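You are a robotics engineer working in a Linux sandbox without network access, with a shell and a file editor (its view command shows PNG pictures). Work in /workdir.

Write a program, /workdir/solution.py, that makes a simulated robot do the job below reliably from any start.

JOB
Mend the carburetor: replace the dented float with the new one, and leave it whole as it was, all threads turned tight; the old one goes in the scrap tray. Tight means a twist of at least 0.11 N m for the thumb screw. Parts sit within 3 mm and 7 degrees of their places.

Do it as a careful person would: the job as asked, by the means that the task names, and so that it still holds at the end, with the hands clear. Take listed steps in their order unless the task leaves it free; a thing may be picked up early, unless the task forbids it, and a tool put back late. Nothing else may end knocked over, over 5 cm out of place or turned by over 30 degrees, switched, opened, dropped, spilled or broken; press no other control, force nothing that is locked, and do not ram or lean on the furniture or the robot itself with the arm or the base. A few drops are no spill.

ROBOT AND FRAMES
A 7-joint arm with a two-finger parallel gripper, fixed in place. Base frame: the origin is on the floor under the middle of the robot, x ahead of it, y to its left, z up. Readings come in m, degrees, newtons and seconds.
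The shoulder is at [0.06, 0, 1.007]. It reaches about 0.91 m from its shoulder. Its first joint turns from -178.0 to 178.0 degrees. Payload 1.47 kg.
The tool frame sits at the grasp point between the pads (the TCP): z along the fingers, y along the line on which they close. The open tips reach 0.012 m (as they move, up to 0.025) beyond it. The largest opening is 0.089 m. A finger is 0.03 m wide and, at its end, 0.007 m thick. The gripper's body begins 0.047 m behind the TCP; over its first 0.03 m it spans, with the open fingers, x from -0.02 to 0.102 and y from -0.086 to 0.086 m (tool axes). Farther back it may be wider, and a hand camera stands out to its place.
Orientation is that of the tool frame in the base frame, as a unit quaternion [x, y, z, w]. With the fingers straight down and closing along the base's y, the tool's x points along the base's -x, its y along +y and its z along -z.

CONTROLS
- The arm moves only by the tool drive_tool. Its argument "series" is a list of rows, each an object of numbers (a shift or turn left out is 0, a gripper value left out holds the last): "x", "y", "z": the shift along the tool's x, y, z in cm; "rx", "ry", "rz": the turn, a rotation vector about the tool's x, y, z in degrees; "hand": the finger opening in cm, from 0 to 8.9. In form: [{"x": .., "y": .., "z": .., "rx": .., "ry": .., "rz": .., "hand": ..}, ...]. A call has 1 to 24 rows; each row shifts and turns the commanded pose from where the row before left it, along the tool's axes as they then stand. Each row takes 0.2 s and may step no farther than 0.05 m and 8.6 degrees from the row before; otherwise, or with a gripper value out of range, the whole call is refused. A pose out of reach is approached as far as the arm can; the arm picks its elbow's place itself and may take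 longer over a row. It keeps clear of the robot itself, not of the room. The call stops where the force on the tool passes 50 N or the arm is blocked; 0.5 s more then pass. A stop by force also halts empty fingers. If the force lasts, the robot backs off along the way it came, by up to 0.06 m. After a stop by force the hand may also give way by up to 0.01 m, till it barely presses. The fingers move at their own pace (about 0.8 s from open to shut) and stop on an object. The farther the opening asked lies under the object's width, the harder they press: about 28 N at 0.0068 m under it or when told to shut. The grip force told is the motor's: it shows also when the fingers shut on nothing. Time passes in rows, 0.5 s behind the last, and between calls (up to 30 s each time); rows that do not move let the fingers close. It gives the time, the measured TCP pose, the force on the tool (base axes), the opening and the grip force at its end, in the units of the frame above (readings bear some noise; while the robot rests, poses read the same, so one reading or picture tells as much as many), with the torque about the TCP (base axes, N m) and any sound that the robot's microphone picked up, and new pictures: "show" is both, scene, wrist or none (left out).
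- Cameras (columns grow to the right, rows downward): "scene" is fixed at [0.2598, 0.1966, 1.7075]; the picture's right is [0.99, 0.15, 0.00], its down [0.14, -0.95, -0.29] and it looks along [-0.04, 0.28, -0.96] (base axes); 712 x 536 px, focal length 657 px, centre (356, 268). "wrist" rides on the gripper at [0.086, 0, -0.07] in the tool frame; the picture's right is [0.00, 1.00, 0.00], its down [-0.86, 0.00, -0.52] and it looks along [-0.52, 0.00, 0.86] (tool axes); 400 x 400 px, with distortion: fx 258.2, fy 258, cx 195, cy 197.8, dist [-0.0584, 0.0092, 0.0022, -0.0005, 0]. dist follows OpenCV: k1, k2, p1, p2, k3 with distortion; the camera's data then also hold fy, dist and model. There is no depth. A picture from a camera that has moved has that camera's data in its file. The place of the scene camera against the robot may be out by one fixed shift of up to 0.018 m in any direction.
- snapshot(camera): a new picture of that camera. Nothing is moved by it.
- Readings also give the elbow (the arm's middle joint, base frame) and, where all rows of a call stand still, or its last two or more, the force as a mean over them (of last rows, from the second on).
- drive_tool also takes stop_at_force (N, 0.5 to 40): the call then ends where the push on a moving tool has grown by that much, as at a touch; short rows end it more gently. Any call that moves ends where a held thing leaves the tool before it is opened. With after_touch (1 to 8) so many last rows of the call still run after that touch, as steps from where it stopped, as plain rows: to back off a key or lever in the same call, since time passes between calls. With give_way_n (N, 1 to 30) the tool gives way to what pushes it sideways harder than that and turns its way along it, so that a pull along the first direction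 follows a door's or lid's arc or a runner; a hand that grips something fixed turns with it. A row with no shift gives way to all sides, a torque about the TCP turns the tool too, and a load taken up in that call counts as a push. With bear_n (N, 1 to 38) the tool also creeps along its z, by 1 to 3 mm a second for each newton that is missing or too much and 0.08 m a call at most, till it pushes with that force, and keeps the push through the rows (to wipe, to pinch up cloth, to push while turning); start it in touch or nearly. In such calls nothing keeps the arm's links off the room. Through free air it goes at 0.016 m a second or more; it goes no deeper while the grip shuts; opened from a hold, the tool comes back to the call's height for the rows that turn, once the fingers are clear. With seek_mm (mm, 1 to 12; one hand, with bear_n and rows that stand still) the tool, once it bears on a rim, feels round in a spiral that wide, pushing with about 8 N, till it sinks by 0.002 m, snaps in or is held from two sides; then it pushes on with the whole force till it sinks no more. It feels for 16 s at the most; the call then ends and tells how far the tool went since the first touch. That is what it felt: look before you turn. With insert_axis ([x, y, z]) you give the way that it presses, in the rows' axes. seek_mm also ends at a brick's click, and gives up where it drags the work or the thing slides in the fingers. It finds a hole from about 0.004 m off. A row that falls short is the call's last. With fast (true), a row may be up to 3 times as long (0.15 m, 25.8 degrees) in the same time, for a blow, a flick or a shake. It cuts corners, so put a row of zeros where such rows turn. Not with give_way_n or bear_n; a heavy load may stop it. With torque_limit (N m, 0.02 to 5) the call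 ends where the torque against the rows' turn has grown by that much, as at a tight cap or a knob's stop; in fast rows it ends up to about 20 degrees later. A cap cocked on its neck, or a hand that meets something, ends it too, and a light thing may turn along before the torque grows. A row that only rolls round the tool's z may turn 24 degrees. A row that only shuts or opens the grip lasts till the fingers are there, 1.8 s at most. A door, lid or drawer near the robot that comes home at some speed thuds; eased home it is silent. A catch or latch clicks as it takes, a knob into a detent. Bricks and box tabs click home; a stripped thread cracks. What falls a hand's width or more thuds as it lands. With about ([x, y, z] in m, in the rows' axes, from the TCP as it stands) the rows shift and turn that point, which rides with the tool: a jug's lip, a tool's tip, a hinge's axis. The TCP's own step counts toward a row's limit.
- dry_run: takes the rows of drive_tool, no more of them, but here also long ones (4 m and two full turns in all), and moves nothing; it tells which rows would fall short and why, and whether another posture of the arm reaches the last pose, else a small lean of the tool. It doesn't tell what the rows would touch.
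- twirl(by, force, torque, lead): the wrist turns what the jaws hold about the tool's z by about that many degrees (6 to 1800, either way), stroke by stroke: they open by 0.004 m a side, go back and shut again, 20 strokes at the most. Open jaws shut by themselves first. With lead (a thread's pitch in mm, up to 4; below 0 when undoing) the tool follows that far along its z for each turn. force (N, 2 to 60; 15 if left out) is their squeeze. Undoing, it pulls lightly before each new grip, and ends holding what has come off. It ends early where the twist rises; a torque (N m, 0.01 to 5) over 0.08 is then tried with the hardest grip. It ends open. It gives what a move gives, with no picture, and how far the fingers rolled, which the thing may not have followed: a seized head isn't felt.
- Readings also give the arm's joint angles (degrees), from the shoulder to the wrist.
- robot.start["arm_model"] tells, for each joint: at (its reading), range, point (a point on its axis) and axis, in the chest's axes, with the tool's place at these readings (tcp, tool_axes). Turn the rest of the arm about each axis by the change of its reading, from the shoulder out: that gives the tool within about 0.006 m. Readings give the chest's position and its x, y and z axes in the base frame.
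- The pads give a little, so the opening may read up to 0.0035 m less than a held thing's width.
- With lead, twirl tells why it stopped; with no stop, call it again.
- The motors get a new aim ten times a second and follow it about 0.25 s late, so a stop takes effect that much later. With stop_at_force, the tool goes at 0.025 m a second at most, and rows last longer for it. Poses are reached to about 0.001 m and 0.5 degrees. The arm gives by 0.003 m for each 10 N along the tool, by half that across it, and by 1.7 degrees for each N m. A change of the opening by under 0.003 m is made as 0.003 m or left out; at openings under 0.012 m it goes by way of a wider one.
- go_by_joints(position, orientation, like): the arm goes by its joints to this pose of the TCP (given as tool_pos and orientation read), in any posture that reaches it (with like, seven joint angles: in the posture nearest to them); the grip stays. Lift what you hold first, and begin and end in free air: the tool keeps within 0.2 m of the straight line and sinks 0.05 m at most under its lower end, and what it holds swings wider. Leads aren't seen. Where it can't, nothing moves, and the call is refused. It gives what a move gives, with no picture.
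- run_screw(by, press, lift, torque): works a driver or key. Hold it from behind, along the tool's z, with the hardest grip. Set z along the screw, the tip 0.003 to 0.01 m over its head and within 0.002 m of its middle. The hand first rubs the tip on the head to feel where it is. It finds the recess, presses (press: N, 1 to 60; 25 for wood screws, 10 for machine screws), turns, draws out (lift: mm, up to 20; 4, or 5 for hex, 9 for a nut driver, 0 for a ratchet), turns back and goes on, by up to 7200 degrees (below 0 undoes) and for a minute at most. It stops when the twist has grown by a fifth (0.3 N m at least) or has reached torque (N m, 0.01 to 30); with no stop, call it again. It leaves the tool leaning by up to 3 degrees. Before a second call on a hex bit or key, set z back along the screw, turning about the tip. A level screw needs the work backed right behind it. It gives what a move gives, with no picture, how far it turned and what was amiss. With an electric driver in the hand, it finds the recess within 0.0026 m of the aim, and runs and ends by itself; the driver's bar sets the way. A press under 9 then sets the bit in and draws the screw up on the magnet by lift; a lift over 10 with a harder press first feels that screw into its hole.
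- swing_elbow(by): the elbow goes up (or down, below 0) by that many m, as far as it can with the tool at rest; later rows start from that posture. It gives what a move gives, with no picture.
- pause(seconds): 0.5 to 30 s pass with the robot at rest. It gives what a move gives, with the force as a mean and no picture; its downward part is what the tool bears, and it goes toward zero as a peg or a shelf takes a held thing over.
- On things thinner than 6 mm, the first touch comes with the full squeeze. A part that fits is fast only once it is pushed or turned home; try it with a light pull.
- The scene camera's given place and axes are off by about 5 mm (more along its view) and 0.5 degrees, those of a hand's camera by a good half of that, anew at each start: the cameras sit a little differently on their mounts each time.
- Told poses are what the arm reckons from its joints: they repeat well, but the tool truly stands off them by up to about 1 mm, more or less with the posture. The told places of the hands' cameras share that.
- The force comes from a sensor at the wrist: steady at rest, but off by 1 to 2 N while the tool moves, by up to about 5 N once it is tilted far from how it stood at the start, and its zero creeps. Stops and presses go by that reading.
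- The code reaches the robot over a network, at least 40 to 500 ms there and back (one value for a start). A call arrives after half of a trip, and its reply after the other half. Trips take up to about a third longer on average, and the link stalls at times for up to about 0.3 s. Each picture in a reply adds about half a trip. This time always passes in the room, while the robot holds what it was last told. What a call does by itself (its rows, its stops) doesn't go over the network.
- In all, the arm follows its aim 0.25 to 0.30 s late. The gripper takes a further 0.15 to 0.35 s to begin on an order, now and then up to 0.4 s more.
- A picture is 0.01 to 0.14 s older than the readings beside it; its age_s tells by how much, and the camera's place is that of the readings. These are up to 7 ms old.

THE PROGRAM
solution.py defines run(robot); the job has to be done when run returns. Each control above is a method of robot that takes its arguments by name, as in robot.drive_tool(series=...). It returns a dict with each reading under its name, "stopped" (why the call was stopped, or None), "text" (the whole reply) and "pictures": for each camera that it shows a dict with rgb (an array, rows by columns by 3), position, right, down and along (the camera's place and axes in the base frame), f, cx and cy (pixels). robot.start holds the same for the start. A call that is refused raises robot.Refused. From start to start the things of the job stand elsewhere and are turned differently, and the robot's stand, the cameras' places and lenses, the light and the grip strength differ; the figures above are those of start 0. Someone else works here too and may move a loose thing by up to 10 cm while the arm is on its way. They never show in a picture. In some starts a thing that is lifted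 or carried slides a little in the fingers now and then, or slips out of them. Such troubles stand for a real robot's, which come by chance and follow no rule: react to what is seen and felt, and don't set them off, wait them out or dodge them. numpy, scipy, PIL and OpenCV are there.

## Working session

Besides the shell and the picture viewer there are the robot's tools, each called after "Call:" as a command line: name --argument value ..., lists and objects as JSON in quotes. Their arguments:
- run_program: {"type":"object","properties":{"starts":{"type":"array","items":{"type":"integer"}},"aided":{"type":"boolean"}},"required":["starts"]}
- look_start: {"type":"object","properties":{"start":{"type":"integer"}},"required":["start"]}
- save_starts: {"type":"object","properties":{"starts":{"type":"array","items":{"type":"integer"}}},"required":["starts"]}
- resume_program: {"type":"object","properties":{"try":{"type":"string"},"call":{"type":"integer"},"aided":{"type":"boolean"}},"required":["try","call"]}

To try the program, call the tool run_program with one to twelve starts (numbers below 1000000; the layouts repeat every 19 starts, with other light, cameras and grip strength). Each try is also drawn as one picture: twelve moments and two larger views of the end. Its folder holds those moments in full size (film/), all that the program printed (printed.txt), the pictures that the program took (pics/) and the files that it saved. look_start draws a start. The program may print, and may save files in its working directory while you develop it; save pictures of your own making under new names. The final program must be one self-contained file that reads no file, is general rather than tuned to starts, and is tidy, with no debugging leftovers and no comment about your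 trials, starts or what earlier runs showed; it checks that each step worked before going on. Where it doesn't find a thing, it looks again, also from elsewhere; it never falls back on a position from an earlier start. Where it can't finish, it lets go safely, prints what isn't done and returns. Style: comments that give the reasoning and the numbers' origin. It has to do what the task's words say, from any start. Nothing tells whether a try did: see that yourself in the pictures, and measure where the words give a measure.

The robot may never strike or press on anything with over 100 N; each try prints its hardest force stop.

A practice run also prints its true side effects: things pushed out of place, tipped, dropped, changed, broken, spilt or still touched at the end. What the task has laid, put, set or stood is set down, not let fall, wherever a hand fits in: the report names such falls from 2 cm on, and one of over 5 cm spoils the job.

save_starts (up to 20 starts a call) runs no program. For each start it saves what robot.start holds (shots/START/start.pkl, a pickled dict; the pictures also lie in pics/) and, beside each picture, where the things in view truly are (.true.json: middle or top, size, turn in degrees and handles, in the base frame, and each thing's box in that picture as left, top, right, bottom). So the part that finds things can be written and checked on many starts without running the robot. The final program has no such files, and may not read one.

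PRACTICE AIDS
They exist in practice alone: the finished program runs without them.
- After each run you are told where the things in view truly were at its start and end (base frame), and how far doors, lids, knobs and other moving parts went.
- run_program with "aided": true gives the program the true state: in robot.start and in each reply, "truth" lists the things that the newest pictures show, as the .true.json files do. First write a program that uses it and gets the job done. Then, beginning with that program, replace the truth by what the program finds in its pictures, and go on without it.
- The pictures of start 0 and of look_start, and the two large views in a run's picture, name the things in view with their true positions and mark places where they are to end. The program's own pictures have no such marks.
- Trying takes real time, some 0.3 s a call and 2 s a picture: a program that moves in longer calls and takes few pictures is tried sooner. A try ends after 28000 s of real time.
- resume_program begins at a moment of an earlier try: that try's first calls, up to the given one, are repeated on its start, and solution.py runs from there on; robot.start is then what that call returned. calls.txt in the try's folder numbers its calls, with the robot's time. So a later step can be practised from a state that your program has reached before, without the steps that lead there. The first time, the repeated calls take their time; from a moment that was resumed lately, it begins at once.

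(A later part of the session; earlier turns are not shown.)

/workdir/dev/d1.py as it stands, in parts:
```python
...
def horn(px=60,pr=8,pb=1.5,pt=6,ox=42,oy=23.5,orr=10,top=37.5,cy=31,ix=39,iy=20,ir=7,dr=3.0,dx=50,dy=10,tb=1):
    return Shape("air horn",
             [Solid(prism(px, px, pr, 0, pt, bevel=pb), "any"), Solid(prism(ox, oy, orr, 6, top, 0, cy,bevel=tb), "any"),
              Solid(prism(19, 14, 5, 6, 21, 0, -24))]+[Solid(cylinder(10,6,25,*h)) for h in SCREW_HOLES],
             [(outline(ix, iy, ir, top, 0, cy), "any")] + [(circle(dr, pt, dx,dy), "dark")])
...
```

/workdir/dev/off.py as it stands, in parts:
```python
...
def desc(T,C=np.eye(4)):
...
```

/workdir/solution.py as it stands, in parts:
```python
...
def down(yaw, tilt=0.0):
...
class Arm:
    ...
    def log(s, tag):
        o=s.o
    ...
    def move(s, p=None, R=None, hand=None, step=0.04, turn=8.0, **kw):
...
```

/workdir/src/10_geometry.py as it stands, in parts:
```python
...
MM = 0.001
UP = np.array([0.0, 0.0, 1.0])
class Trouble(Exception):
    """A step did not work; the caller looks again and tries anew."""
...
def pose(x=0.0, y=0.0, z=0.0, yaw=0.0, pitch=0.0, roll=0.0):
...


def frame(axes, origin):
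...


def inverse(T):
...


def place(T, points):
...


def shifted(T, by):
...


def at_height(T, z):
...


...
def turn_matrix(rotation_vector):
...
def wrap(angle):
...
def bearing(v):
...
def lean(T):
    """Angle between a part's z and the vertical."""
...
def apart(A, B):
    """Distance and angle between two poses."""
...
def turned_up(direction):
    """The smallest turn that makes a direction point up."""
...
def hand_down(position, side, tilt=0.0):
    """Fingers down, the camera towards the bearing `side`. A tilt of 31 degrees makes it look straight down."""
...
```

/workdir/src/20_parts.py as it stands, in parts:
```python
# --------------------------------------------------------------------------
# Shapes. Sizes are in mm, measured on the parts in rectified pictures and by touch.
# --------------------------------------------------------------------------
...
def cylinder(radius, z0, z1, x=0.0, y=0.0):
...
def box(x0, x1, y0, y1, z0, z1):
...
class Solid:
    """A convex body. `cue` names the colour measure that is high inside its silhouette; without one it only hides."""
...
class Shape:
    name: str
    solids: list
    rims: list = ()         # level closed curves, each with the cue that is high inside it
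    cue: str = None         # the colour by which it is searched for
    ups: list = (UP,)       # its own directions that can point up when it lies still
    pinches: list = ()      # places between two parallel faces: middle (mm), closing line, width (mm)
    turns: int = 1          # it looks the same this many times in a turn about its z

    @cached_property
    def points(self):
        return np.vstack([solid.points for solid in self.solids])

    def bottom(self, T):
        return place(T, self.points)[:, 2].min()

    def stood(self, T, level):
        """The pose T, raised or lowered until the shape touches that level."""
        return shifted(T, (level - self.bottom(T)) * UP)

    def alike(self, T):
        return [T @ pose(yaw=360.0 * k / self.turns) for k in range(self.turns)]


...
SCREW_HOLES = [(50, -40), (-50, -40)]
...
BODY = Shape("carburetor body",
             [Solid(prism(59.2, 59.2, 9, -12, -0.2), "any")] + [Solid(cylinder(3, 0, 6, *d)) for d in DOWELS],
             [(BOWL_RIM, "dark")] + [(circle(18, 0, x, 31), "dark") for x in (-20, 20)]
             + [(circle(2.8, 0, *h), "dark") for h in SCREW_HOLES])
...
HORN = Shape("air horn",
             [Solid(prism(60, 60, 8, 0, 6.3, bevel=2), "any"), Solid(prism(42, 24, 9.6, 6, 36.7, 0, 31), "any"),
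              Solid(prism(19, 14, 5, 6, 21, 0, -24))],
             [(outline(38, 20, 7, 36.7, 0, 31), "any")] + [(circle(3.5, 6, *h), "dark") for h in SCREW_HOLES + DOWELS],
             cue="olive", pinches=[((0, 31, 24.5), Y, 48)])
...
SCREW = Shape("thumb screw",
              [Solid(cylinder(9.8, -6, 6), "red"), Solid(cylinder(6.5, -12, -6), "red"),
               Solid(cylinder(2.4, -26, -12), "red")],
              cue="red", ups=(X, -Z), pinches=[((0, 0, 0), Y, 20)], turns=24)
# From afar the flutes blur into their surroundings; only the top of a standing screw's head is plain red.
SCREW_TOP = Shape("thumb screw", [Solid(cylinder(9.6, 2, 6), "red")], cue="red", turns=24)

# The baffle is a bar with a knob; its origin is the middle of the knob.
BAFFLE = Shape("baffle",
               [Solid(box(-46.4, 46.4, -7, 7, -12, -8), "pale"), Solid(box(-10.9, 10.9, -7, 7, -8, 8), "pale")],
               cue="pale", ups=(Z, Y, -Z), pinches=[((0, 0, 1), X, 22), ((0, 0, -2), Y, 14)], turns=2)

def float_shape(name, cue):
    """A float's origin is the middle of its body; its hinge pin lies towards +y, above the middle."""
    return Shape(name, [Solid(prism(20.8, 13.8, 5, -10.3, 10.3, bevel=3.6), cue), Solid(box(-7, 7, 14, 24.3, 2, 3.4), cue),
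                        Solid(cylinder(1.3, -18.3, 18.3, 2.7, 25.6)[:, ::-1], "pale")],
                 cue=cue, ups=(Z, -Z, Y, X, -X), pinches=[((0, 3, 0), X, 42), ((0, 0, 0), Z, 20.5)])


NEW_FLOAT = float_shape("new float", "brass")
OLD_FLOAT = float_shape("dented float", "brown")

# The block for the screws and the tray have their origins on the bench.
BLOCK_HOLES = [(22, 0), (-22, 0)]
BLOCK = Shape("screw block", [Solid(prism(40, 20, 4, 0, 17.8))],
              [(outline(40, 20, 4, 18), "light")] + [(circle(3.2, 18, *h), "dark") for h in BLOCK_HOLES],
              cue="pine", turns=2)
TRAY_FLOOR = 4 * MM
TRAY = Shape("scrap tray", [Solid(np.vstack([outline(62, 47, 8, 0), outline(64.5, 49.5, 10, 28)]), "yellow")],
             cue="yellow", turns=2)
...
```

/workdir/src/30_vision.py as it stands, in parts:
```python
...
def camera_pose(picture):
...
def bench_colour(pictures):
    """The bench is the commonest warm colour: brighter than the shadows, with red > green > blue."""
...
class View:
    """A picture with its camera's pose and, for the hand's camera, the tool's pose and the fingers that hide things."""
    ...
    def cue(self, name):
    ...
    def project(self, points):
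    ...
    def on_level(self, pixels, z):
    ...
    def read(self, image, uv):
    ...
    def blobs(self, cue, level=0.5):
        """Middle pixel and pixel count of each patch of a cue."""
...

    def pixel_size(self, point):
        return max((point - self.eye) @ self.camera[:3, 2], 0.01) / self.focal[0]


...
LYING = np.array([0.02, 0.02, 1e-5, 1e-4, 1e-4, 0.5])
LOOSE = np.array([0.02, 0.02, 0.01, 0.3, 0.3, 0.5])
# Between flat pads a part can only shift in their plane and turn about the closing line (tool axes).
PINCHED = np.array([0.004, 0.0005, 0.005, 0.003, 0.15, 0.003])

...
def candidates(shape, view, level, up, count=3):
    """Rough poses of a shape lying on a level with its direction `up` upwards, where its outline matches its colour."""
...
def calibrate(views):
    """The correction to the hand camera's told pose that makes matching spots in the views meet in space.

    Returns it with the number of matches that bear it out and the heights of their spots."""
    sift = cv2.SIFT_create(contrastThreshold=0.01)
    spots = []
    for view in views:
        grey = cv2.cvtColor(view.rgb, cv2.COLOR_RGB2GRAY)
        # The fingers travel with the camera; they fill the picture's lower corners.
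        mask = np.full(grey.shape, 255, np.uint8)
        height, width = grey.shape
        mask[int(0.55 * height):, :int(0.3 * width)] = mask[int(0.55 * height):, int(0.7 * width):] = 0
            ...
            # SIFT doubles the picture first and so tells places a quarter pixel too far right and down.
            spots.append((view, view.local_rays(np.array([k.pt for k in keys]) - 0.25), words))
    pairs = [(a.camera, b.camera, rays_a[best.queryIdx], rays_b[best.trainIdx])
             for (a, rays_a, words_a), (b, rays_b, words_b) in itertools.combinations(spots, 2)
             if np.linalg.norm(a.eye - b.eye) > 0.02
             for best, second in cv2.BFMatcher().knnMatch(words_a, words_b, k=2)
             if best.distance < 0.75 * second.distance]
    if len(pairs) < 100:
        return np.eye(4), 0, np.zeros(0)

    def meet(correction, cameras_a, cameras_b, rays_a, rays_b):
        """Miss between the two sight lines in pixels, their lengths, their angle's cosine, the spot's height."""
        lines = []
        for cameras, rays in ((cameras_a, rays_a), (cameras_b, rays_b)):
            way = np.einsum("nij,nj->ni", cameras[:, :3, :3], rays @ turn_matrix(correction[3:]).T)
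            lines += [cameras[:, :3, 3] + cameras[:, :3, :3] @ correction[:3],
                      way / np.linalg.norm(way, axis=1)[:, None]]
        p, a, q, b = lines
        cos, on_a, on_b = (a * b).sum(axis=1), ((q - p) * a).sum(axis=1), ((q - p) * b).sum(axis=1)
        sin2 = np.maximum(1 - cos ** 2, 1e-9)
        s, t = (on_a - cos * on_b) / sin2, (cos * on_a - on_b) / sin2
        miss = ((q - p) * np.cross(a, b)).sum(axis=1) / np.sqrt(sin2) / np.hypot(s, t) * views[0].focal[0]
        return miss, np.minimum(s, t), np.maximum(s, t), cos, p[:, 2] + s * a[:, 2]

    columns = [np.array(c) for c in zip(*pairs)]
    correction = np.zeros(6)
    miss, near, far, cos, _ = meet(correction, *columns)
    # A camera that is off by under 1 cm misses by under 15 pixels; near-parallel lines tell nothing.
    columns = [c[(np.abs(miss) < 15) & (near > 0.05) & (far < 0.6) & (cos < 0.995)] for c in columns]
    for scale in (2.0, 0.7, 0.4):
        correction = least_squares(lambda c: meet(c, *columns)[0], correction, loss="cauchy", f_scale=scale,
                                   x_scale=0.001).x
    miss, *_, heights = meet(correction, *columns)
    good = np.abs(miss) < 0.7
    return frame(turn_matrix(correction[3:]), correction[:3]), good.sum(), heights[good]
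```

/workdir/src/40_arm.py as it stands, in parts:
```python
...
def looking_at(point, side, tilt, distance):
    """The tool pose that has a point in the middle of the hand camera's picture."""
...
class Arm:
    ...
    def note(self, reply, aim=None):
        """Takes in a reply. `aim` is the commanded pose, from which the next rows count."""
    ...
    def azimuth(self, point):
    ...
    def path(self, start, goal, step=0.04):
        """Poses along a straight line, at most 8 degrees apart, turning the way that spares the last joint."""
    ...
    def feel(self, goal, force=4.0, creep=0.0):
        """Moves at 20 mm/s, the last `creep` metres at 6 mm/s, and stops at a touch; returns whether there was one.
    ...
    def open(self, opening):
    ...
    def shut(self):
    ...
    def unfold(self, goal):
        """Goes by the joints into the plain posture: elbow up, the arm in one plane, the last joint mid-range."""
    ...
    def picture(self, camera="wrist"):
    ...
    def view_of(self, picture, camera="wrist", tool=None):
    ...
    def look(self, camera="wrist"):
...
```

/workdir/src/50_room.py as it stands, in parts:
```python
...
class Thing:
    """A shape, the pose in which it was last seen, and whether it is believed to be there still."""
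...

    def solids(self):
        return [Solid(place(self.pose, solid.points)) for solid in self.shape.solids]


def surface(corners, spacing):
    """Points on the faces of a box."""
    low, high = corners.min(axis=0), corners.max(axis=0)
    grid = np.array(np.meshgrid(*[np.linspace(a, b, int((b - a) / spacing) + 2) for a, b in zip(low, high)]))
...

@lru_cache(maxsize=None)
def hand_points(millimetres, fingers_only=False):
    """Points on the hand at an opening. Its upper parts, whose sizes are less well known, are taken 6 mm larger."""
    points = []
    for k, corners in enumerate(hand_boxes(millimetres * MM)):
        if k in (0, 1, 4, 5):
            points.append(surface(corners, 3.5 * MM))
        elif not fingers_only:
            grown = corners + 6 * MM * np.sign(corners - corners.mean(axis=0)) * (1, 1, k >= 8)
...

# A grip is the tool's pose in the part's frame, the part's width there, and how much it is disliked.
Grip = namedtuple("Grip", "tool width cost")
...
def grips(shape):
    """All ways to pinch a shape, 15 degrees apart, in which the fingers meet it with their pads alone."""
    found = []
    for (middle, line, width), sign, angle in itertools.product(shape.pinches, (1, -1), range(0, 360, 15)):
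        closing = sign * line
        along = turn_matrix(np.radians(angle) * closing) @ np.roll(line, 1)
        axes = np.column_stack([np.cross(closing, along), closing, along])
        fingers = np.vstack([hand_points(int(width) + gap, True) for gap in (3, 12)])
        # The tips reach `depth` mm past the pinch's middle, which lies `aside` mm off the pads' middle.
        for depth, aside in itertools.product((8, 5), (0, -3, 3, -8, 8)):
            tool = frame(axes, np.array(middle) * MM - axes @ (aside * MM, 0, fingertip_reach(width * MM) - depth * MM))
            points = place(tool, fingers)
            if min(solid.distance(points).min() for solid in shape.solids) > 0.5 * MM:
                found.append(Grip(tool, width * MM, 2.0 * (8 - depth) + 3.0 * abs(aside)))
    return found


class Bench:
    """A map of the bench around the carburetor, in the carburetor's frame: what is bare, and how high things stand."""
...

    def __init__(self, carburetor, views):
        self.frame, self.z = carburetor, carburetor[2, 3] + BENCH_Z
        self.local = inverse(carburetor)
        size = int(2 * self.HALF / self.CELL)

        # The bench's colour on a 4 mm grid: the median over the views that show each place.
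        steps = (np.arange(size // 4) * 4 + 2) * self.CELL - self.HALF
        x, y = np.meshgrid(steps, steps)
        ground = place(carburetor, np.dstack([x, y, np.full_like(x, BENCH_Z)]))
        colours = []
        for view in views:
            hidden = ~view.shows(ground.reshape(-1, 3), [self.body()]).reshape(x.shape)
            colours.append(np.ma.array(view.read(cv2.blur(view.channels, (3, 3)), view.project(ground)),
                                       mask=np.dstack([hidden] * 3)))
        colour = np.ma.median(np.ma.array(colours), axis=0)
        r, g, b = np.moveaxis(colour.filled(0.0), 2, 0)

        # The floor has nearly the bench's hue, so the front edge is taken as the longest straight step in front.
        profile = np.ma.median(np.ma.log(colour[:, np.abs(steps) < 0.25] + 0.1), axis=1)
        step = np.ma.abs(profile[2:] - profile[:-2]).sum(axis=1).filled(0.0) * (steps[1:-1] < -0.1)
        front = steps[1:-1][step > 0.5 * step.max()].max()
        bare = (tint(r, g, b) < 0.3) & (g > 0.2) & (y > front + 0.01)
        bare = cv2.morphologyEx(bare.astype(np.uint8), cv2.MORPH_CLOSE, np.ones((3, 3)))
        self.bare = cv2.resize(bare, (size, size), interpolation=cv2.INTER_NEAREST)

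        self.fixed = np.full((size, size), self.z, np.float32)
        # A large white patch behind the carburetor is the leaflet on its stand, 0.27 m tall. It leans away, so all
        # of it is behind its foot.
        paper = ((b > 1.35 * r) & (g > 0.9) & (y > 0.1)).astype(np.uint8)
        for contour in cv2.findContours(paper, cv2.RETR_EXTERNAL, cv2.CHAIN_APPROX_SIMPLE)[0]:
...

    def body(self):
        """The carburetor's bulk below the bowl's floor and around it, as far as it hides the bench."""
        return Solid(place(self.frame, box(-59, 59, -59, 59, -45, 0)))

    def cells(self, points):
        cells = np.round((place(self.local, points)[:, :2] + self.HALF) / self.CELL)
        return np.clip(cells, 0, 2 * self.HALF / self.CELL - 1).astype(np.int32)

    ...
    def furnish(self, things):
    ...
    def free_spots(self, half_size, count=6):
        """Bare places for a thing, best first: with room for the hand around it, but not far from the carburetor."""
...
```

```bash
cd /workdir && python3 - <<'EOF'
s=open('src/50_room.py').read()
a=s.index("        # The floor has nearly"); b=s.index("        bare = (tint")
s=s[:a]+'''        # The floor is only a little less red than the bench, so the front edge is found as a long straight step
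        # in redness: over 0.04 there, under 0.02 along the grain.
        redness = np.ma.log((colour[..., 0] + 0.1) / (colour[..., 1] + 0.1))[:, np.abs(steps) < 0.25]
        step = np.ma.median(redness[3:] - redness[:-3], axis=1).filled(1.0)
        front = steps[1:-2][(step > 0.032) & (steps[1:-2] < -0.1)].max(initial=-self.HALF)
'''+s[b:]
s=s.replace("(y > front + 0.01)","(y > front + 0.005)")
a=s.index("    def body(self):"); b=s.index("    def cells(")
s=s[:a]+s[b:]
s=s.replace("[self.body()]","self.bulk")
s=s.replace('''        self.local = inverse(carburetor)
''','''        self.local = inverse(carburetor)
        self.bulk = [Solid(place(carburetor, corners)) for corners in self.BULK]
''')
s=s.replace('''
    def __init__(self, carburetor, views):''','''    # The body in convex pieces that leave the bowl and its notches open; they hide things from the camera.
    BULK = [box(-59, 59, -59, 59, -45, -31.5), box(-59, 59, 1, 59, -45, -1), box(-59, 59, -59, -52.7, -45, -1),
            box(-59, -41, -59, 59, -45, -7), box(41, 59, -59, 59, -45, -7), box(-45, 45, 10, 50, -115, -45)]

    def __init__(self, carburetor, views):''')
s=s.replace("if min(solid.distance(points).min() for solid in shape.solids) > 0.5 * MM:","if min(solid.distance(points).min() for solid in shape.solids) > 0.5 * MM:")
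s=s.replace('''    def solids(self):
        return [Solid(place(self.pose, solid.points)) for solid in self.shape.solids]
''','''    def solids(self):
        return [Solid(place(self.pose, solid.points)) for solid in self.shape.solids]

    def middle(self):
        points = place(self.pose, self.shape.points)
        return (points.min(axis=0) + points.max(axis=0)) / 2
''')
s=s.replace('''# A grip is the tool's''','''@lru_cache(maxsize=None)
def part_points(shape):
    return np.vstack([surface(solid.points, 4 * MM) if len(solid.points) == 8 else np.vstack(
        [(solid.points - solid.points.mean(axis=0)) * (share, share, 1) + solid.points.mean(axis=0)
         for share in (1.0, 0.8, 0.6, 0.4, 0.2)]) for solid in shape.solids])


# A grip is the tool's''')
open('src/50_room.py','w').write(s)
s=open('src/20_parts.py').read()
a=s.index("# From afar the flutes"); b=s.index("\n# The baffle is a bar")
s=s[:a]+s[b:]
s=s.replace("ups=(Z, -Z, Y, X, -X)","ups=(Z, Y, -Z, X, -X)").replace("# its own directions that can point up when it lies still","# its own directions that can point up when it lies still, the handiest first")
s=s.replace('''    def alike(self, T):
''','''    def settled(self, T):
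        """How it would lie when let go in the pose T: the index in `ups`, the pose, and how far it has to tip."""
        tips = [(lean(S @ inverse(turned_up(up))), k, S) for k, up in enumerate(self.ups) for S in self.alike(T)]
        tip, k, S = min(tips, key=lambda option: option[0])
        return k, frame(turned_up(S[:3, :3] @ self.ups[k])[:3, :3] @ S[:3, :3], T[:3, 3]), tip

    def alike(self, T):
''')
open('src/20_parts.py','w').write(s)
s=open('src/30_vision.py').read()
s=s.replace('''# Between flat pads a part can only shift in their plane and turn about the closing line (tool axes).
PINCHED = np.array([0.004, 0.0005, 0.005, 0.003, 0.15, 0.003])''','''# Between flat pads a part slides down and turns about the closing line (tool axes). One picture can hardly tell a
# shift along the tool's x from one along its z, so x is held to what was measured before the fingers closed.
PINCHED = np.array([0.0003, 0.0005, 0.005, 0.003, 0.1, 0.003])''')
open('src/30_vision.py','w').write(s)
EOF
cat > src/60_finding.py <<'EOF'
# --------------------------------------------------------------------------
# Finding things
# --------------------------------------------------------------------------

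def spot_carburetor(view):
    """The carburetor's rough pose from its two red screws, or None.

    Their heads are 100 mm apart, which gives the distance. That puts the small ones drawn on the leaflet far
    below any bench."""
    fits = []
    for (a, area_a), (b, area_b) in itertools.permutations(view.blobs("red"), 2):
        rays = view.on_level([a, b], view.eye[2] - 1.0) - view.eye
        heads = view.eye + rays * 0.1 / np.linalg.norm(rays[0] - rays[1])
        discs = np.array([area_a, area_b]) * view.pixel_size(heads.mean(axis=0)) ** 2 / (np.pi * 0.01 ** 2)
        if 0.6 < heads[0, 2] < 1.1 and 0.5 < discs.min() and discs.max() < 2.2:
            T = pose(*heads.mean(axis=0), yaw=bearing(heads[0] - heads[1])) @ pose(0, 40 * MM, -22 * MM)
            fits.append(fit(HORN, T, [view], np.array([0.01, 0.01, 0.01, 1e-4, 1e-4, 0.1]), reaches=(4, 3, 2.5)))
    best = max(fits, key=merit, default=None)
    return best.pose if best and merit(best) > 0.45 else None


def merit(found):
    """A fit's support, discounted where less than half of the thing is in sight."""
    return found.support * min(2 * found.seen, 1.0)


class Workplace:
    """What is known of the bench and of the things on it, and the looks that keep this up to date."""

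    # Below this merit a fit is taken to have missed its thing; true fits reach 0.6 to 1, false ones 0.2 to 0.4.
    FOUND = 0.5

    def __init__(self, arm):
        self.arm, self.bench = arm, None
        self.body, self.horn, self.block, self.tray = Thing(BODY), Thing(HORN), Thing(BLOCK), Thing(TRAY)
        self.baffle, self.old_float, self.new_float = Thing(BAFFLE), Thing(OLD_FLOAT), Thing(NEW_FLOAT)
        self.screws = [Thing(SCREW), Thing(SCREW)]
        self.things = [self.horn, self.block, self.tray, self.baffle, self.old_float, self.new_float] + self.screws
        # The thing in the fingers, and its pose in the tool frame.
        self.held, self.in_hand = None, None

    def find_carburetor(self):
        """Brings the hand over the carburetor and returns its rough pose."""
        arm, pictures = self.arm, self.arm.robot.start["pictures"]
        scene = arm.view_of(pictures["scene"], "scene")
        seen = [spot_carburetor(view) for view in (scene, arm.view_of(pictures["wrist"]))]
        points = [T[:3, 3] for T in seen if T is not None]
        # Failing that, the hand looks where the fixed camera looks, and to either side of it.
        watched = scene.on_level([scene.centre], arm.shoulder[2] - 0.2)[0]
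        points += [place(pose(*arm.shoulder, yaw=arm.azimuth(watched) + turn), (0.42, 0, -0.17))
                   for turn in (0, -25, 25, -50)]
        arm.move(at_height(arm.aim, max(arm.aim[2, 3], points[0][2] + 0.3)), opening=WIDE_OPEN)
        for point in points:
            arm.unfold(looking_at(point, arm.azimuth(point), 20, 0.4))
            for camera in ("wrist", "scene"):
                T = spot_carburetor(arm.look(camera))
                if T is not None and camera == "wrist":
                    return T
                if T is not None and len(points) < 9:
                    points.insert(points.index(point) + 1, T[:3, 3])
        raise Trouble("the carburetor was not found")

    def survey(self):
        """Looks at the carburetor from all sides: that calibrates the hand camera, places the parts, maps the bench."""
        arm = self.arm
        rough = self.find_carburetor()
        middle, shots = place(rough, (0, 0, 15 * MM)), []
        # Twist, tilt and distance. The hand stays 50 mm over the throat and short of the leaflet.
        for twist, tilt, distance in [(0, 25, 0.35), (0, 0, 0.23), (70, 0, 0.2), (70, 25, 0.25), (135, 10, 0.21),
                                      (0, 25, 0.23), (-70, 25, 0.2), (-70, 0, 0.25), (-135, 10, 0.21)]:
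            arm.move(looking_at(middle, arm.azimuth(middle) + twist, tilt, distance))
            shots.append((arm.picture(), "wrist", arm.tool))
        arm.wood["wrist"] = bench_colour([shot[0] for shot in shots])
        arm.correction = calibrate([arm.view_of(*shot) for shot in shots])
        views = [arm.view_of(*shot) for shot in shots]

        heads = [Solid(place(rough, cylinder(10, 6, 24, *hole))) for hole in SCREW_HOLES]
        found = fit(HORN, rough, views[1:], LEVEL, reaches=(12, 8, 6, 4, 3, 2.5), blockers=heads)
        if merit(found) < self.FOUND:
            raise Trouble("the carburetor does not look as it should")
        self.body.pose = self.horn.pose = found.pose
        self.body.known = self.horn.known = True
        self.bench = Bench(found.pose, views)
        for screw, hole in zip(self.screws, SCREW_HOLES):
            screw.pose = found.pose @ pose(*np.array(hole) * MM, SCREW_TIGHT_Z)
            screw.known = screw.threaded = True
        # These only need rough places for now; each is looked at closely when its turn comes.
        for thing in (self.tray, self.block, self.new_float):
            fits = self.search(thing, views[0], self.bench.z, thing.shape.ups[:1])
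            if fits and merit(fits[0]) > 0.35:
                thing.pose = fits[0].pose

    def others(self, *apart_from):
        return [t for t in self.things if t.pose is not None and t is not self.held and t not in apart_from]

    def blockers(self, thing):
        """What can hide a thing. The tray is too low and open for that."""
        solids = [solid for other in self.others(thing, self.tray) if other.known for solid in other.solids()]
        if self.held not in (None, thing):
            solids += Thing(self.held.shape, self.arm.tool @ self.in_hand).solids()
        return solids + ([] if thing is self.body else self.bench.bulk)

    def clearance(self, tool):
        """How far the hand, with what it holds, could sink from a pose."""
        points = hand_points(int(round(self.arm.opening / (4 * MM))) * 4)
        if self.held:
            points = np.vstack([points, place(self.in_hand, part_points(self.held.shape))])
        return self.bench.clearance(place(tool, points))

    def above(self, tool, margin=0.02):
        """The pose, raised as far as it takes to be clear of everything."""
        self.bench.furnish(self.others())
        return shifted(tool, max(margin - self.clearance(tool), 0.0) * UP)

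    def travel(self, goal, margin=0.02):
        """Goes to a pose in free air: straight where that is clear, else up, across and down."""
        arm = self.arm
        self.bench.furnish(self.others())

        def lack(start, end):
            return margin - min(self.clearance(T) for T in arm.path(start, end, 0.012))

        legs = [goal]
        if lack(arm.aim, goal) > 2 * MM:
            level = max(arm.aim[2, 3], goal[2, 3])
            level += max(lack(at_height(arm.aim, level), at_height(goal, level)), 0.0)
            legs = [at_height(arm.aim, level), at_height(goal, level), goal]
        for leg in legs:
            if max(apart(arm.aim, leg)[0] / MM, apart(arm.aim, leg)[1]) > 1:
                arm.move(leg, step=0.025 if self.held else 0.04)

    def look_at(self, point, twist=0, tilt=25, distance=0.2):
        """A view of a point, from as near that distance as there is room."""
        self.bench.furnish(self.others())
        for farther in np.arange(0, 0.25, 0.02):
            tool = looking_at(point, self.arm.azimuth(point) + twist, 0 if self.held else tilt, distance + farther)
            if self.clearance(tool) > 0.025:
                break
        self.travel(self.above(tool))
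        return self.arm.look()

    def refit(self, thing, views, freedom=LYING):
        """Updates a thing's pose from views of the place where it should be; returns whether it is there."""
        found = fit(thing.shape, thing.pose, views, freedom, blockers=self.blockers(thing))
        thing.known = merit(found) > self.FOUND
        if thing.known:
            thing.pose = found.pose
        return thing.known

    def search(self, thing, view, level, ups, count=3):
        """Fits of a thing anywhere in a view, best first, but for those that land on its twin."""
        twins = [other.pose[:3, 3] for other in self.others(thing) if other.shape is thing.shape and other.known]
        blockers = self.blockers(thing)
        fits = [fit(thing.shape, T, [view], reaches=(6, 4, 2.5), blockers=blockers)
                for up in ups for T in candidates(thing.shape, view, level, up, count)]
        sight = [view.project(twin) for twin in twins]
        return sorted((f for f in fits if all(np.linalg.norm(view.project(f.pose[:3, 3]) - pixel)
                                              * view.pixel_size(twin) > 0.015 for pixel, twin in zip(sight, twins))),
                      key=merit, reverse=True)

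    def recognise(self, thing, point, views):
        """The best pose of a thing near a point, whichever way up and at whatever height it lies, or None."""
        shape, blockers, eye = thing.shape, self.blockers(thing), views[0].eye
        ways = list(shape.ups) + ([Z] if shape is SCREW else [])
        fits = []
        for up in ways:
            level = point[2] - np.ptp(place(turned_up(up), shape.points)[:, 2]) / 2
            for rough in self.search(thing, views[0], max(level, self.bench.z), [up], 2)[:2]:
                # One view gives the sight line to it; the others tell how far along that line it is.
                ray = rough.pose[:3, 3] - eye
                lifts = self.bench.z + np.arange(0, 0.15, 0.006) - shape.bottom(rough.pose)
                tries = [shifted(rough.pose, ray * lift / ray[2]) for lift in lifts]
                T = max(tries, key=lambda T: sum(view.colour_at(shape, T) for view in views))
                for start in (T, tries[0]):
                    fits.append(fit(shape, start, views, LEVEL, blockers=blockers))
        best = max(fits, key=merit, default=None)
        if best is None:
            return None
        # It may be leaning on something.
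        leaning = fit(shape, best.pose, views, LOOSE, blockers=blockers)
        if merit(leaning) > merit(best) + 0.1 and apart(leaning.pose, best.pose)[1] > 5:
            best = leaning
        elif abs(shape.bottom(best.pose) - self.bench.z) < 3 * MM:
            best = fit(shape, shape.stood(best.pose, self.bench.z), views, blockers=blockers)
        return best.pose if merit(best) > self.FOUND else None

    def hints(self, thing):
        """Points at which a thing may be: where it was last, then what views of the whole bench suggest."""
        if thing.pose is not None:
            yield thing.middle()
        last = self.bench.frame[:3, 3] if thing.pose is None else thing.pose[:3, 3]
        looks = [(last, 0, 28)] + [(place(self.bench.frame, (x, y, 0)), twist, tilt) for x, y, twist, tilt in [
            (0.17, -0.05, 0, 28), (-0.17, -0.05, 0, 28), (0, 0.05, 0, 10), (0.1, -0.08, 130, 0), (-0.1, -0.08, -130, 0)]]
        for point, twist, tilt in looks:
            view = self.look_at(np.r_[point[:2], self.bench.z], twist, tilt, 0.38)
            levels = [self.bench.z] + ([] if thing in (self.tray, self.block) else [self.bench.frame[2, 3] - 0.01])
            fits = sorted((f for level in levels for f in self.search(thing, view, level, thing.shape.ups[:2])),
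                          key=merit, reverse=True)
            offered = []
            for found in fits:
                pixel = view.project(found.pose[:3, 3])
                if merit(found) > 0.35 and len(offered) < 2 and all(np.linalg.norm(pixel - p) > 15 for p in offered):
                    offered.append(pixel)
                    yield Thing(thing.shape, found.pose).middle()

    def locate(self, thing):
        """Finds out where a thing is and how it lies, looking farther afield until it is found."""
        thing.known = False
        distance = 0.19 + np.ptp(thing.shape.points, axis=0).max() / 2
        for point in self.hints(thing):
            views = [self.look_at(point, 0, 25, distance)]
            level = max(point[2] - 0.01, self.bench.z)
            glimpse = self.search(thing, views[0], level, thing.shape.ups[:2], 2)
            if not glimpse or merit(glimpse[0]) < 0.3:
                continue
            point = Thing(thing.shape, glimpse[0].pose).middle()
            views += [self.look_at(point, twist, 5, distance) for twist in (75, -75)]
            T = self.recognise(thing, point, views)
            if T is not None:
                thing.pose, thing.known = T, True
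                return
        raise Lost(f"the {thing.shape.name} was not found")
EOF
cat > src/70_handling.py <<'EOF'
# --------------------------------------------------------------------------
# Places where parts go
# --------------------------------------------------------------------------

class Seat:
    """A fitted place in a holder. `entry` is how far above it the part begins to engage."""

    def __init__(self, holder, offset, entry, threaded=False):
        self.holder, self.offset, self.entry, self.threaded = holder, offset, entry, threaded
        self.play = 2 * MM

    def targets(self, work, thing):
        return thing.shape.alike(self.holder.pose @ self.offset)

    def holds(self, work, thing):
        # Tighter than the job's 3 mm and 7 degrees, to leave room for the error of measuring.
        gaps = [apart(thing.pose, T) for T in self.targets(work, thing)]
        return any(length < 2.2 * MM and angle < (5 if thing.shape is not SCREW else 15) for length, angle in gaps)


class Bin:
    """The middle of the tray's floor, any way round and any way up."""

    entry, threaded, play = 0.0, False, 8 * MM

    def __init__(self, tray):
        self.holder = tray

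    def targets(self, work, thing):
        rest = frame(thing.shape.settled(work.pose_of(thing))[1][:3, :3], np.zeros(3))
        return [thing.shape.stood(self.holder.pose @ pose(yaw=yaw) @ rest, work.bench.z + TRAY_FLOOR)
                for yaw in range(0, 360, 30)]

    def holds(self, work, thing):
        points = place(inverse(self.holder.pose) @ thing.pose, thing.shape.points)
        return (np.abs(points[:, :2]) < (64 * MM, 49 * MM)).all() and points[:, 2].min() < 12 * MM


class Parking:
    """Any bare place on the bench, upright and square to the carburetor."""

    holder, entry, threaded, play = None, 0.0, False, 8 * MM

    def targets(self, work, thing):
        half_size = np.abs(thing.shape.points[:, :2]).max()
        return [thing.shape.stood(frame(work.bench.frame[:3, :3], spot), work.bench.z)
                for spot in work.bench.free_spots(half_size)]

    def holds(self, work, thing):
        return abs(thing.shape.bottom(thing.pose) - work.bench.z) < 3 * MM


class Layover(Parking):
    """One pose on the bench, from which a part is taken up again in another grip."""

    def __init__(self, T):
        self.pose = T

    def targets(self, work, thing):
        return [self.pose]


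# --------------------------------------------------------------------------
# Picking up and putting down
# --------------------------------------------------------------------------

# A hand's pose at a part: what it costs, the part's pose, and how far the fingers can open there.
Hold = namedtuple("Hold", "cost pose opening")


class Handler(Workplace):
    """Moves things from where they are to where they should be."""

    def pose_of(self, thing):
        return self.arm.tool @ self.in_hand if thing is self.held else thing.pose

    def awkwardness(self, tool):
        """Upright hands with the camera away from the robot are best; steep tilts bring the wrist to the bench."""
        tilt, twist = 180 - lean(tool), abs(self.arm.twist(tool))
        if tilt > 63 or abs(tool[2, 1]) > 0.65 or twist > MAX_TWIST:
            return np.inf
        return tilt + 0.05 * twist + 0.3 * max(twist - 110, 0)

    def best_hold(self, poses, tool_on_part, width):
        """The cheapest of a part's poses at which the hand has room, or None."""
        best = None
        for cost, k in sorted((self.awkwardness(T @ tool_on_part) + 0.01 * k, k) for k, T in enumerate(poses)):
            if cost >= (best.cost if best else np.inf):
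                break
            # The fingers open by 6 mm a side where they can; the bowl leaves them only 2.5 mm.
            for gap, extra in ((12, 0), (8, 4), (5, 8)):
                opening = int(round(width / MM)) + gap
                if self.bench.clearance(place(poses[k] @ tool_on_part, hand_points(opening))) > 1.5 * MM:
                    if best is None or cost + extra < best.cost:
                        best = Hold(cost + extra, poses[k], opening * MM)
                    break
        return best

    def direct(self, shape, T, targets, threaded):
        """The best grip that takes a shape from the pose T to one of the targets, with its hold at T; or None."""
        best, best_cost = None, np.inf
        starts = shape.alike(T)
        for bound, k in sorted((g.cost + min(180 - lean(S @ g.tool) for S in starts)
                                + min(180 - lean(S @ g.tool) for S in targets), k) for k, g in enumerate(grips(shape))):
            grip = grips(shape)[k]
            if bound >= min(best_cost, 170):
                break
            # A screw is turned about the tool's axis, so it must be on it.
            if threaded and (lean(grip.tool) < 179 or np.hypot(*grip.tool[:2, 3]) > 0.1 * MM):
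                continue
            there = self.best_hold(starts, grip.tool, grip.width)
            after = there and self.best_hold(targets, grip.tool, grip.width)
            if after and grip.cost + there.cost + after.cost < best_cost:
                best, best_cost = (grip, there), grip.cost + there.cost + after.cost
        return best

    def detour(self, thing, targets):
        """A grip, its hold and a layover on the bench from which the targets are nearer at hand; or None."""
        shape, options = thing.shape, []
        way_up, _, tip = shape.settled(thing.pose)
        way_up = way_up if tip < 20 else len(shape.ups)
        spots = self.bench.free_spots(np.abs(shape.points).max() + 0.01, 3)
        picks = {}
        for grip in sorted(grips(shape), key=lambda g: g.cost):
            key = grip.tool[:3, :3].round(2).tobytes()
            if not picks.get(key, (None, None))[1]:
                picks[key] = grip, self.best_hold(shape.alike(thing.pose), grip.tool, grip.width)
        for grip, hold in picks.values():
            for tilt, roll in [(t, 0) for t in range(-15, 61, 15)] + [(0, 40), (0, -40)] if hold else []:
                T = hand_down(np.zeros(3), 0, tilt) @ pose(roll=roll) @ frame(grip.tool[:3, :3].T, np.zeros(3))
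                k, rest, tip = shape.settled(T)
                # Let go within 16 degrees of a face, it tips onto that face by itself.
                if tip > 16:
                    continue
                for (rank, spot), twist in itertools.product(enumerate(spots), (0, 45, -45, 90, -90, 135, -135)):
                    there = pose(*spot, yaw=self.arm.azimuth(spot) + twist)
                    cost = 500 * k + grip.cost + hold.cost + tip + 5 * rank + self.awkwardness(there @ T @ grip.tool)
                    options.append((cost, k, grip, hold, shape.stood(there @ T, self.bench.z),
                                    shape.stood(there @ rest, self.bench.z)))
        hopeless = set()
        for _, k, grip, hold, T, rest in sorted(options, key=lambda option: option[0]):
            key = rest.round(2).tobytes()
            if key in hopeless or not self.best_hold([T], grip.tool, grip.width):
                continue
            if 0 < k < way_up or (k == 0 and self.direct(shape, rest, targets, False)):
                return grip, hold, Layover(T)
            hopeless.add(key)
        return None

    def plan(self, thing, goal):
        """The grip and hold in which to take a thing, and where to put it: the goal, or a place on the way."""
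        self.bench.furnish(self.others(thing))
        # A screw that cannot be taken from straight above is first stood in the block.
        for place_to in [goal] + ([self.free_hole(thing)] if goal.threaded else []):
            targets = place_to.targets(self, thing)
            way = targets and self.direct(thing.shape, thing.pose, targets, thing.threaded or place_to.threaded)
            if way:
                return (*way, place_to)
        way = targets and not thing.threaded and self.detour(thing, targets)
        if not way:
            raise Trouble(f"there is no room to take the {thing.shape.name}")
        return way

    def free_hole(self, screw):
        """The hole in the block that is farther from the other screw."""
        other = self.screws[screw is self.screws[0]]
        seats = [Seat(self.block, pose(*np.array(hole) * MM, SCREW_PARKED_Z), 14 * MM) for hole in BLOCK_HOLES]
        return max(seats, key=lambda seat: apart(self.block.pose @ seat.offset, other.pose)[0])

    def pick(self, thing, grip, hold):
        arm = self.arm
        thing.pose = hold.pose

        def aim_anew():
            """The hand's goal from a fresh look at the thing, which somebody may have moved meanwhile."""
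            before = thing.pose
            if not self.refit(thing, [arm.look()]):
                raise Trouble(f"the {thing.shape.name} is not where it was")
            if thing.shape is SCREW and lean(before) < 20:
                thing.pose = frame(before[:3, :3], thing.pose[:3, 3])
            if apart(before, thing.pose)[0] > 6 * MM or apart(before, thing.pose)[1] > 10:
                raise Trouble(f"the {thing.shape.name} has moved")
            return thing.pose @ grip.tool

        goal = thing.pose @ grip.tool
        self.travel(self.above(shifted(goal, 0.05 * UP)))
        arm.open(hold.opening)
        goal = aim_anew()
        self.travel(self.above(goal, 0.012), 0.01)
        if arm.feel(goal, force=5):
            thing.known = False
            raise Trouble(f"the hand met something beside the {thing.shape.name}")
        for _ in range(3):
            goal = aim_anew()
            off = (inverse(arm.tool) @ goal)[:3, 3]
            if np.hypot(*off[:2]) < (0.7 if thing.shape is SCREW else 1.2) * MM:
                break
            arm.feel(goal, force=5)

        arm.shut()
        if not grip.width - 4 * MM < arm.opening < grip.width + 2.5 * MM:
            thing.known = False
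            arm.open(hold.opening)
            raise Trouble(f"the fingers did not close on the {thing.shape.name}")
        if thing.threaded:
            self.unscrew(thing, grip)
        # The pads square the part up and centre it between them; its place along them stays as it was seen.
        self.held, arm.held_width = thing, grip.width
        self.in_hand = inverse(grip.tool)
        self.in_hand[[0, 2], 3] = (inverse(arm.tool) @ thing.pose)[[0, 2], 3]
        self.as_taken = self.in_hand
        # A part that catches on something pulls; the air horn alone weighs 4.4 N.
        if arm.feel(self.above(arm.aim, 0.008), force=14):
            raise Trouble(f"the {thing.shape.name} is caught")

    def regard(self, view):
        """Measures how the held thing sits in the fingers now."""
        thing, tool = self.held, self.arm.tool
        freedom = PINCHED + np.array([0.005 * abs(tool[2, 0]), 0, 0, 0, 0, 0])
        fits = [fit(thing.shape, shifted(tool @ self.as_taken, -slid * UP), [view], freedom, tool[:3, :3])
                for slid in (0, 5 * MM, 10 * MM)]
        found = max(fits, key=lambda f: f.support)
        if found.support > 0.4:
            self.in_hand = inverse(tool) @ found.pose

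    def put(self, goal):
        """Sets the held thing down at the goal and lets go. Raises Trouble, still holding it, if that fails."""
        arm, thing = self.arm, self.held

        def choose():
            self.bench.furnish(self.others())
            hold = self.best_hold(goal.targets(self, thing), inverse(self.in_hand), arm.held_width)
            if hold is None:
                raise Cramped(f"there is no room to put the {thing.shape.name} down")
            return hold

        hold = choose()
        self.travel(self.above(shifted(hold.pose @ inverse(self.in_hand), (goal.entry + 0.04) * UP)))
        for stage in ("high", "low"):
            view = arm.look()
            self.regard(view)
            if goal.holder in (self.block, self.tray):
                before = goal.holder.pose
                if not self.refit(goal.holder, [view]) and stage == "high":
                    raise Trouble(f"the {goal.holder.shape.name} is not where it was")
                goal.holder.known = True
                hold = hold._replace(pose=goal.holder.pose @ inverse(before) @ hold.pose)
            tool = hold.pose @ inverse(self.in_hand)
            if stage == "high":
                self.travel(self.above(tool, 0.012), 0.01)
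                if arm.feel(shifted(tool, (goal.entry + 6 * MM) * UP), force=5):
                    raise Trouble(f"the {thing.shape.name} met something on its way down")

        def gap():
            return (arm.tool @ self.in_hand)[2, 3] - hold.pose[2, 3]

        # If it lands on a rim, it is lifted and tried a little to each side.
        for aside in [(0, 0), (0, 0), (1, 0), (-1, 0), (0, 1), (0, -1), (1.4, 1.4), (-1.4, -1.4), (1.4, -1.4), (-1.4, 1.4)]:
            tool = shifted(hold.pose @ inverse(self.in_hand), self.bench.frame[:3, :2] @ aside * MM)
            arm.feel(at_height(tool, max(arm.aim[2, 3], tool[2, 3] + goal.entry + 3 * MM)), force=8)
            touched = arm.feel(shifted(tool, -4 * MM * UP), force=3, creep=0.03)
            if touched and gap() > goal.play:
                self.regard(arm.look())
            if gap() < goal.play:
                break
            arm.feel(shifted(arm.aim, 3 * MM * UP), force=12)
            if not isinstance(goal, Seat):
                raise Trouble(f"something lies where the {thing.shape.name} should go")
        else:
            raise Trouble(f"the {thing.shape.name} does not go in")

        thing.pose = arm.tool @ self.in_hand
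        if goal.threaded:
            self.held = arm.held_width = None
            self.screw_in(thing, goal)
        else:
            thing.pose = hold.pose
        self.let_go(hold.opening)

    def let_go(self, opening):
        self.held = None
        self.arm.open(opening)
        self.back_off()

    def back_off(self):
        """Rises straight up until the hand is clear of everything."""
        self.arm.feel(self.above(self.arm.aim, 0.008), force=14)

    def check(self, thing, goal):
        """Looks at a thing from two sides; returns whether it is at the goal."""
        point = thing.middle()
        distance = 0.16 + np.ptp(thing.shape.points, axis=0).max() / 2
        first = 65 * np.sign(self.arm.twist(self.arm.aim))
        views = [self.look_at(point, twist, 12, distance) for twist in (first, -first)]
        if goal.holder in (self.block, self.tray):
            self.refit(goal.holder, views)
        if not self.refit(thing, views, LOOSE if isinstance(goal, Seat) and thing.shape is not SCREW else LEVEL):
            return False
        if not goal.holds(self, thing):
            return False
        # Its height and lean are known better from what it rests on than from the pictures.
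        if isinstance(goal, Seat):
            thing.pose = min(goal.targets(self, thing), key=lambda T: apart(T, thing.pose)[1])
        elif isinstance(goal, Parking):
            thing.pose = thing.shape.stood(thing.pose, self.bench.z)
        return True

    def bring(self, thing, goal):
        """Gets a thing to a goal and sees it there, starting over from wherever it is after any mishap."""
        trouble = None
        for _ in range(12):
            try:
                if goal.holder in (self.block, self.tray) and not goal.holder.known:
                    self.locate(goal.holder)
                if self.held is None:
                    if not thing.known:
                        self.locate(thing)
                        if goal.holds(self, thing) and not goal.threaded:
                            return
                    grip, hold, place_to = self.plan(thing, goal)
                    self.pick(thing, grip, hold)
                self.put(place_to)
                if place_to is not goal:
                    thing.known = False
                elif goal.threaded or self.check(thing, goal):
                    return
            except Lost:
                raise
            except Trouble as error:
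                trouble = error
                self.recover(thing, error)
        raise Trouble(f"{trouble or 'it did not stay in place'}")

    def recover(self, thing, error):
        if isinstance(error, Dropped):
            thing.pose = thing.shape.stood(self.pose_of(thing), self.bench.z)
            thing.known, self.held = False, None
        self.back_off()

    def unscrew(self, screw, grip):
        """Turns the gripped screw out; it comes free after 6.5 turns, and a call manages two or three."""
        for _ in range(8):
            self.arm.note(self.arm.robot.twirl(by=-1800, force=30, lead=-SCREW_PITCH / MM))
            if "come off" in (self.arm.reply["stopped"] or ""):
                screw.threaded = False
                screw.pose = at_height(frame((self.arm.tool @ inverse(grip.tool))[:3, :3], screw.pose[:3, 3]),
                                       (self.arm.tool @ inverse(grip.tool))[2, 3])
                return
        screw.known = False
        raise Trouble("the thumb screw does not come out")

    def screw_in(self, screw, goal):
        for _ in range(6):
            self.arm.note(self.arm.robot.twirl(by=1800, force=30, lead=SCREW_PITCH / MM, torque=TIGHT))
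            if self.arm.reply["stopped"]:
                break
        screw.pose = self.body.pose @ pose(*goal.offset[:2, 3], SCREW_TIGHT_Z)
        screw.threaded = True
EOF
cat > src/80_job.py <<'EOF'
# --------------------------------------------------------------------------
# The job
# --------------------------------------------------------------------------

class Repair(Handler):
    def steps(self):
        """The order of the leaflet, each step with the words that tell that it is still to do."""
        horn_seat = Seat(self.body, np.eye(4), 7 * MM)
        baffle_seat = Seat(self.body, BAFFLE_HOME, 6 * MM)
        float_seat = Seat(self.body, FLOAT_HOME, 9 * MM)
        threads = [Seat(self.body, pose(*np.array(hole) * MM, SCREW_START_Z), 8 * MM, threaded=True)
                   for hole in SCREW_HOLES]
        return [("find the carburetor", self.survey),
                ("take out the first screw", lambda: self.park_screw(self.screws[0])),
                ("take out the second screw", lambda: self.park_screw(self.screws[1])),
                ("lift off the air horn", lambda: self.bring(self.horn, Parking())),
                ("lift out the baffle", lambda: self.take_out(self.baffle, baffle_seat, Parking())),
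                ("put the dented float in the tray", lambda: self.take_out(self.old_float, float_seat, Bin(self.tray))),
                ("fit the new float", lambda: self.bring(self.new_float, float_seat)),
                ("put the baffle back", lambda: self.bring(self.baffle, baffle_seat)),
                ("put the air horn back", lambda: self.bring(self.horn, horn_seat)),
                ("tighten the first screw", lambda: self.bring(self.screws[0], threads[0])),
                ("tighten the second screw", lambda: self.bring(self.screws[1], threads[1]))]

    def park_screw(self, screw):
        if not self.block.known:
            self.locate(self.block)
        self.bring(screw, self.free_hole(screw))

    def take_out(self, thing, seat, goal):
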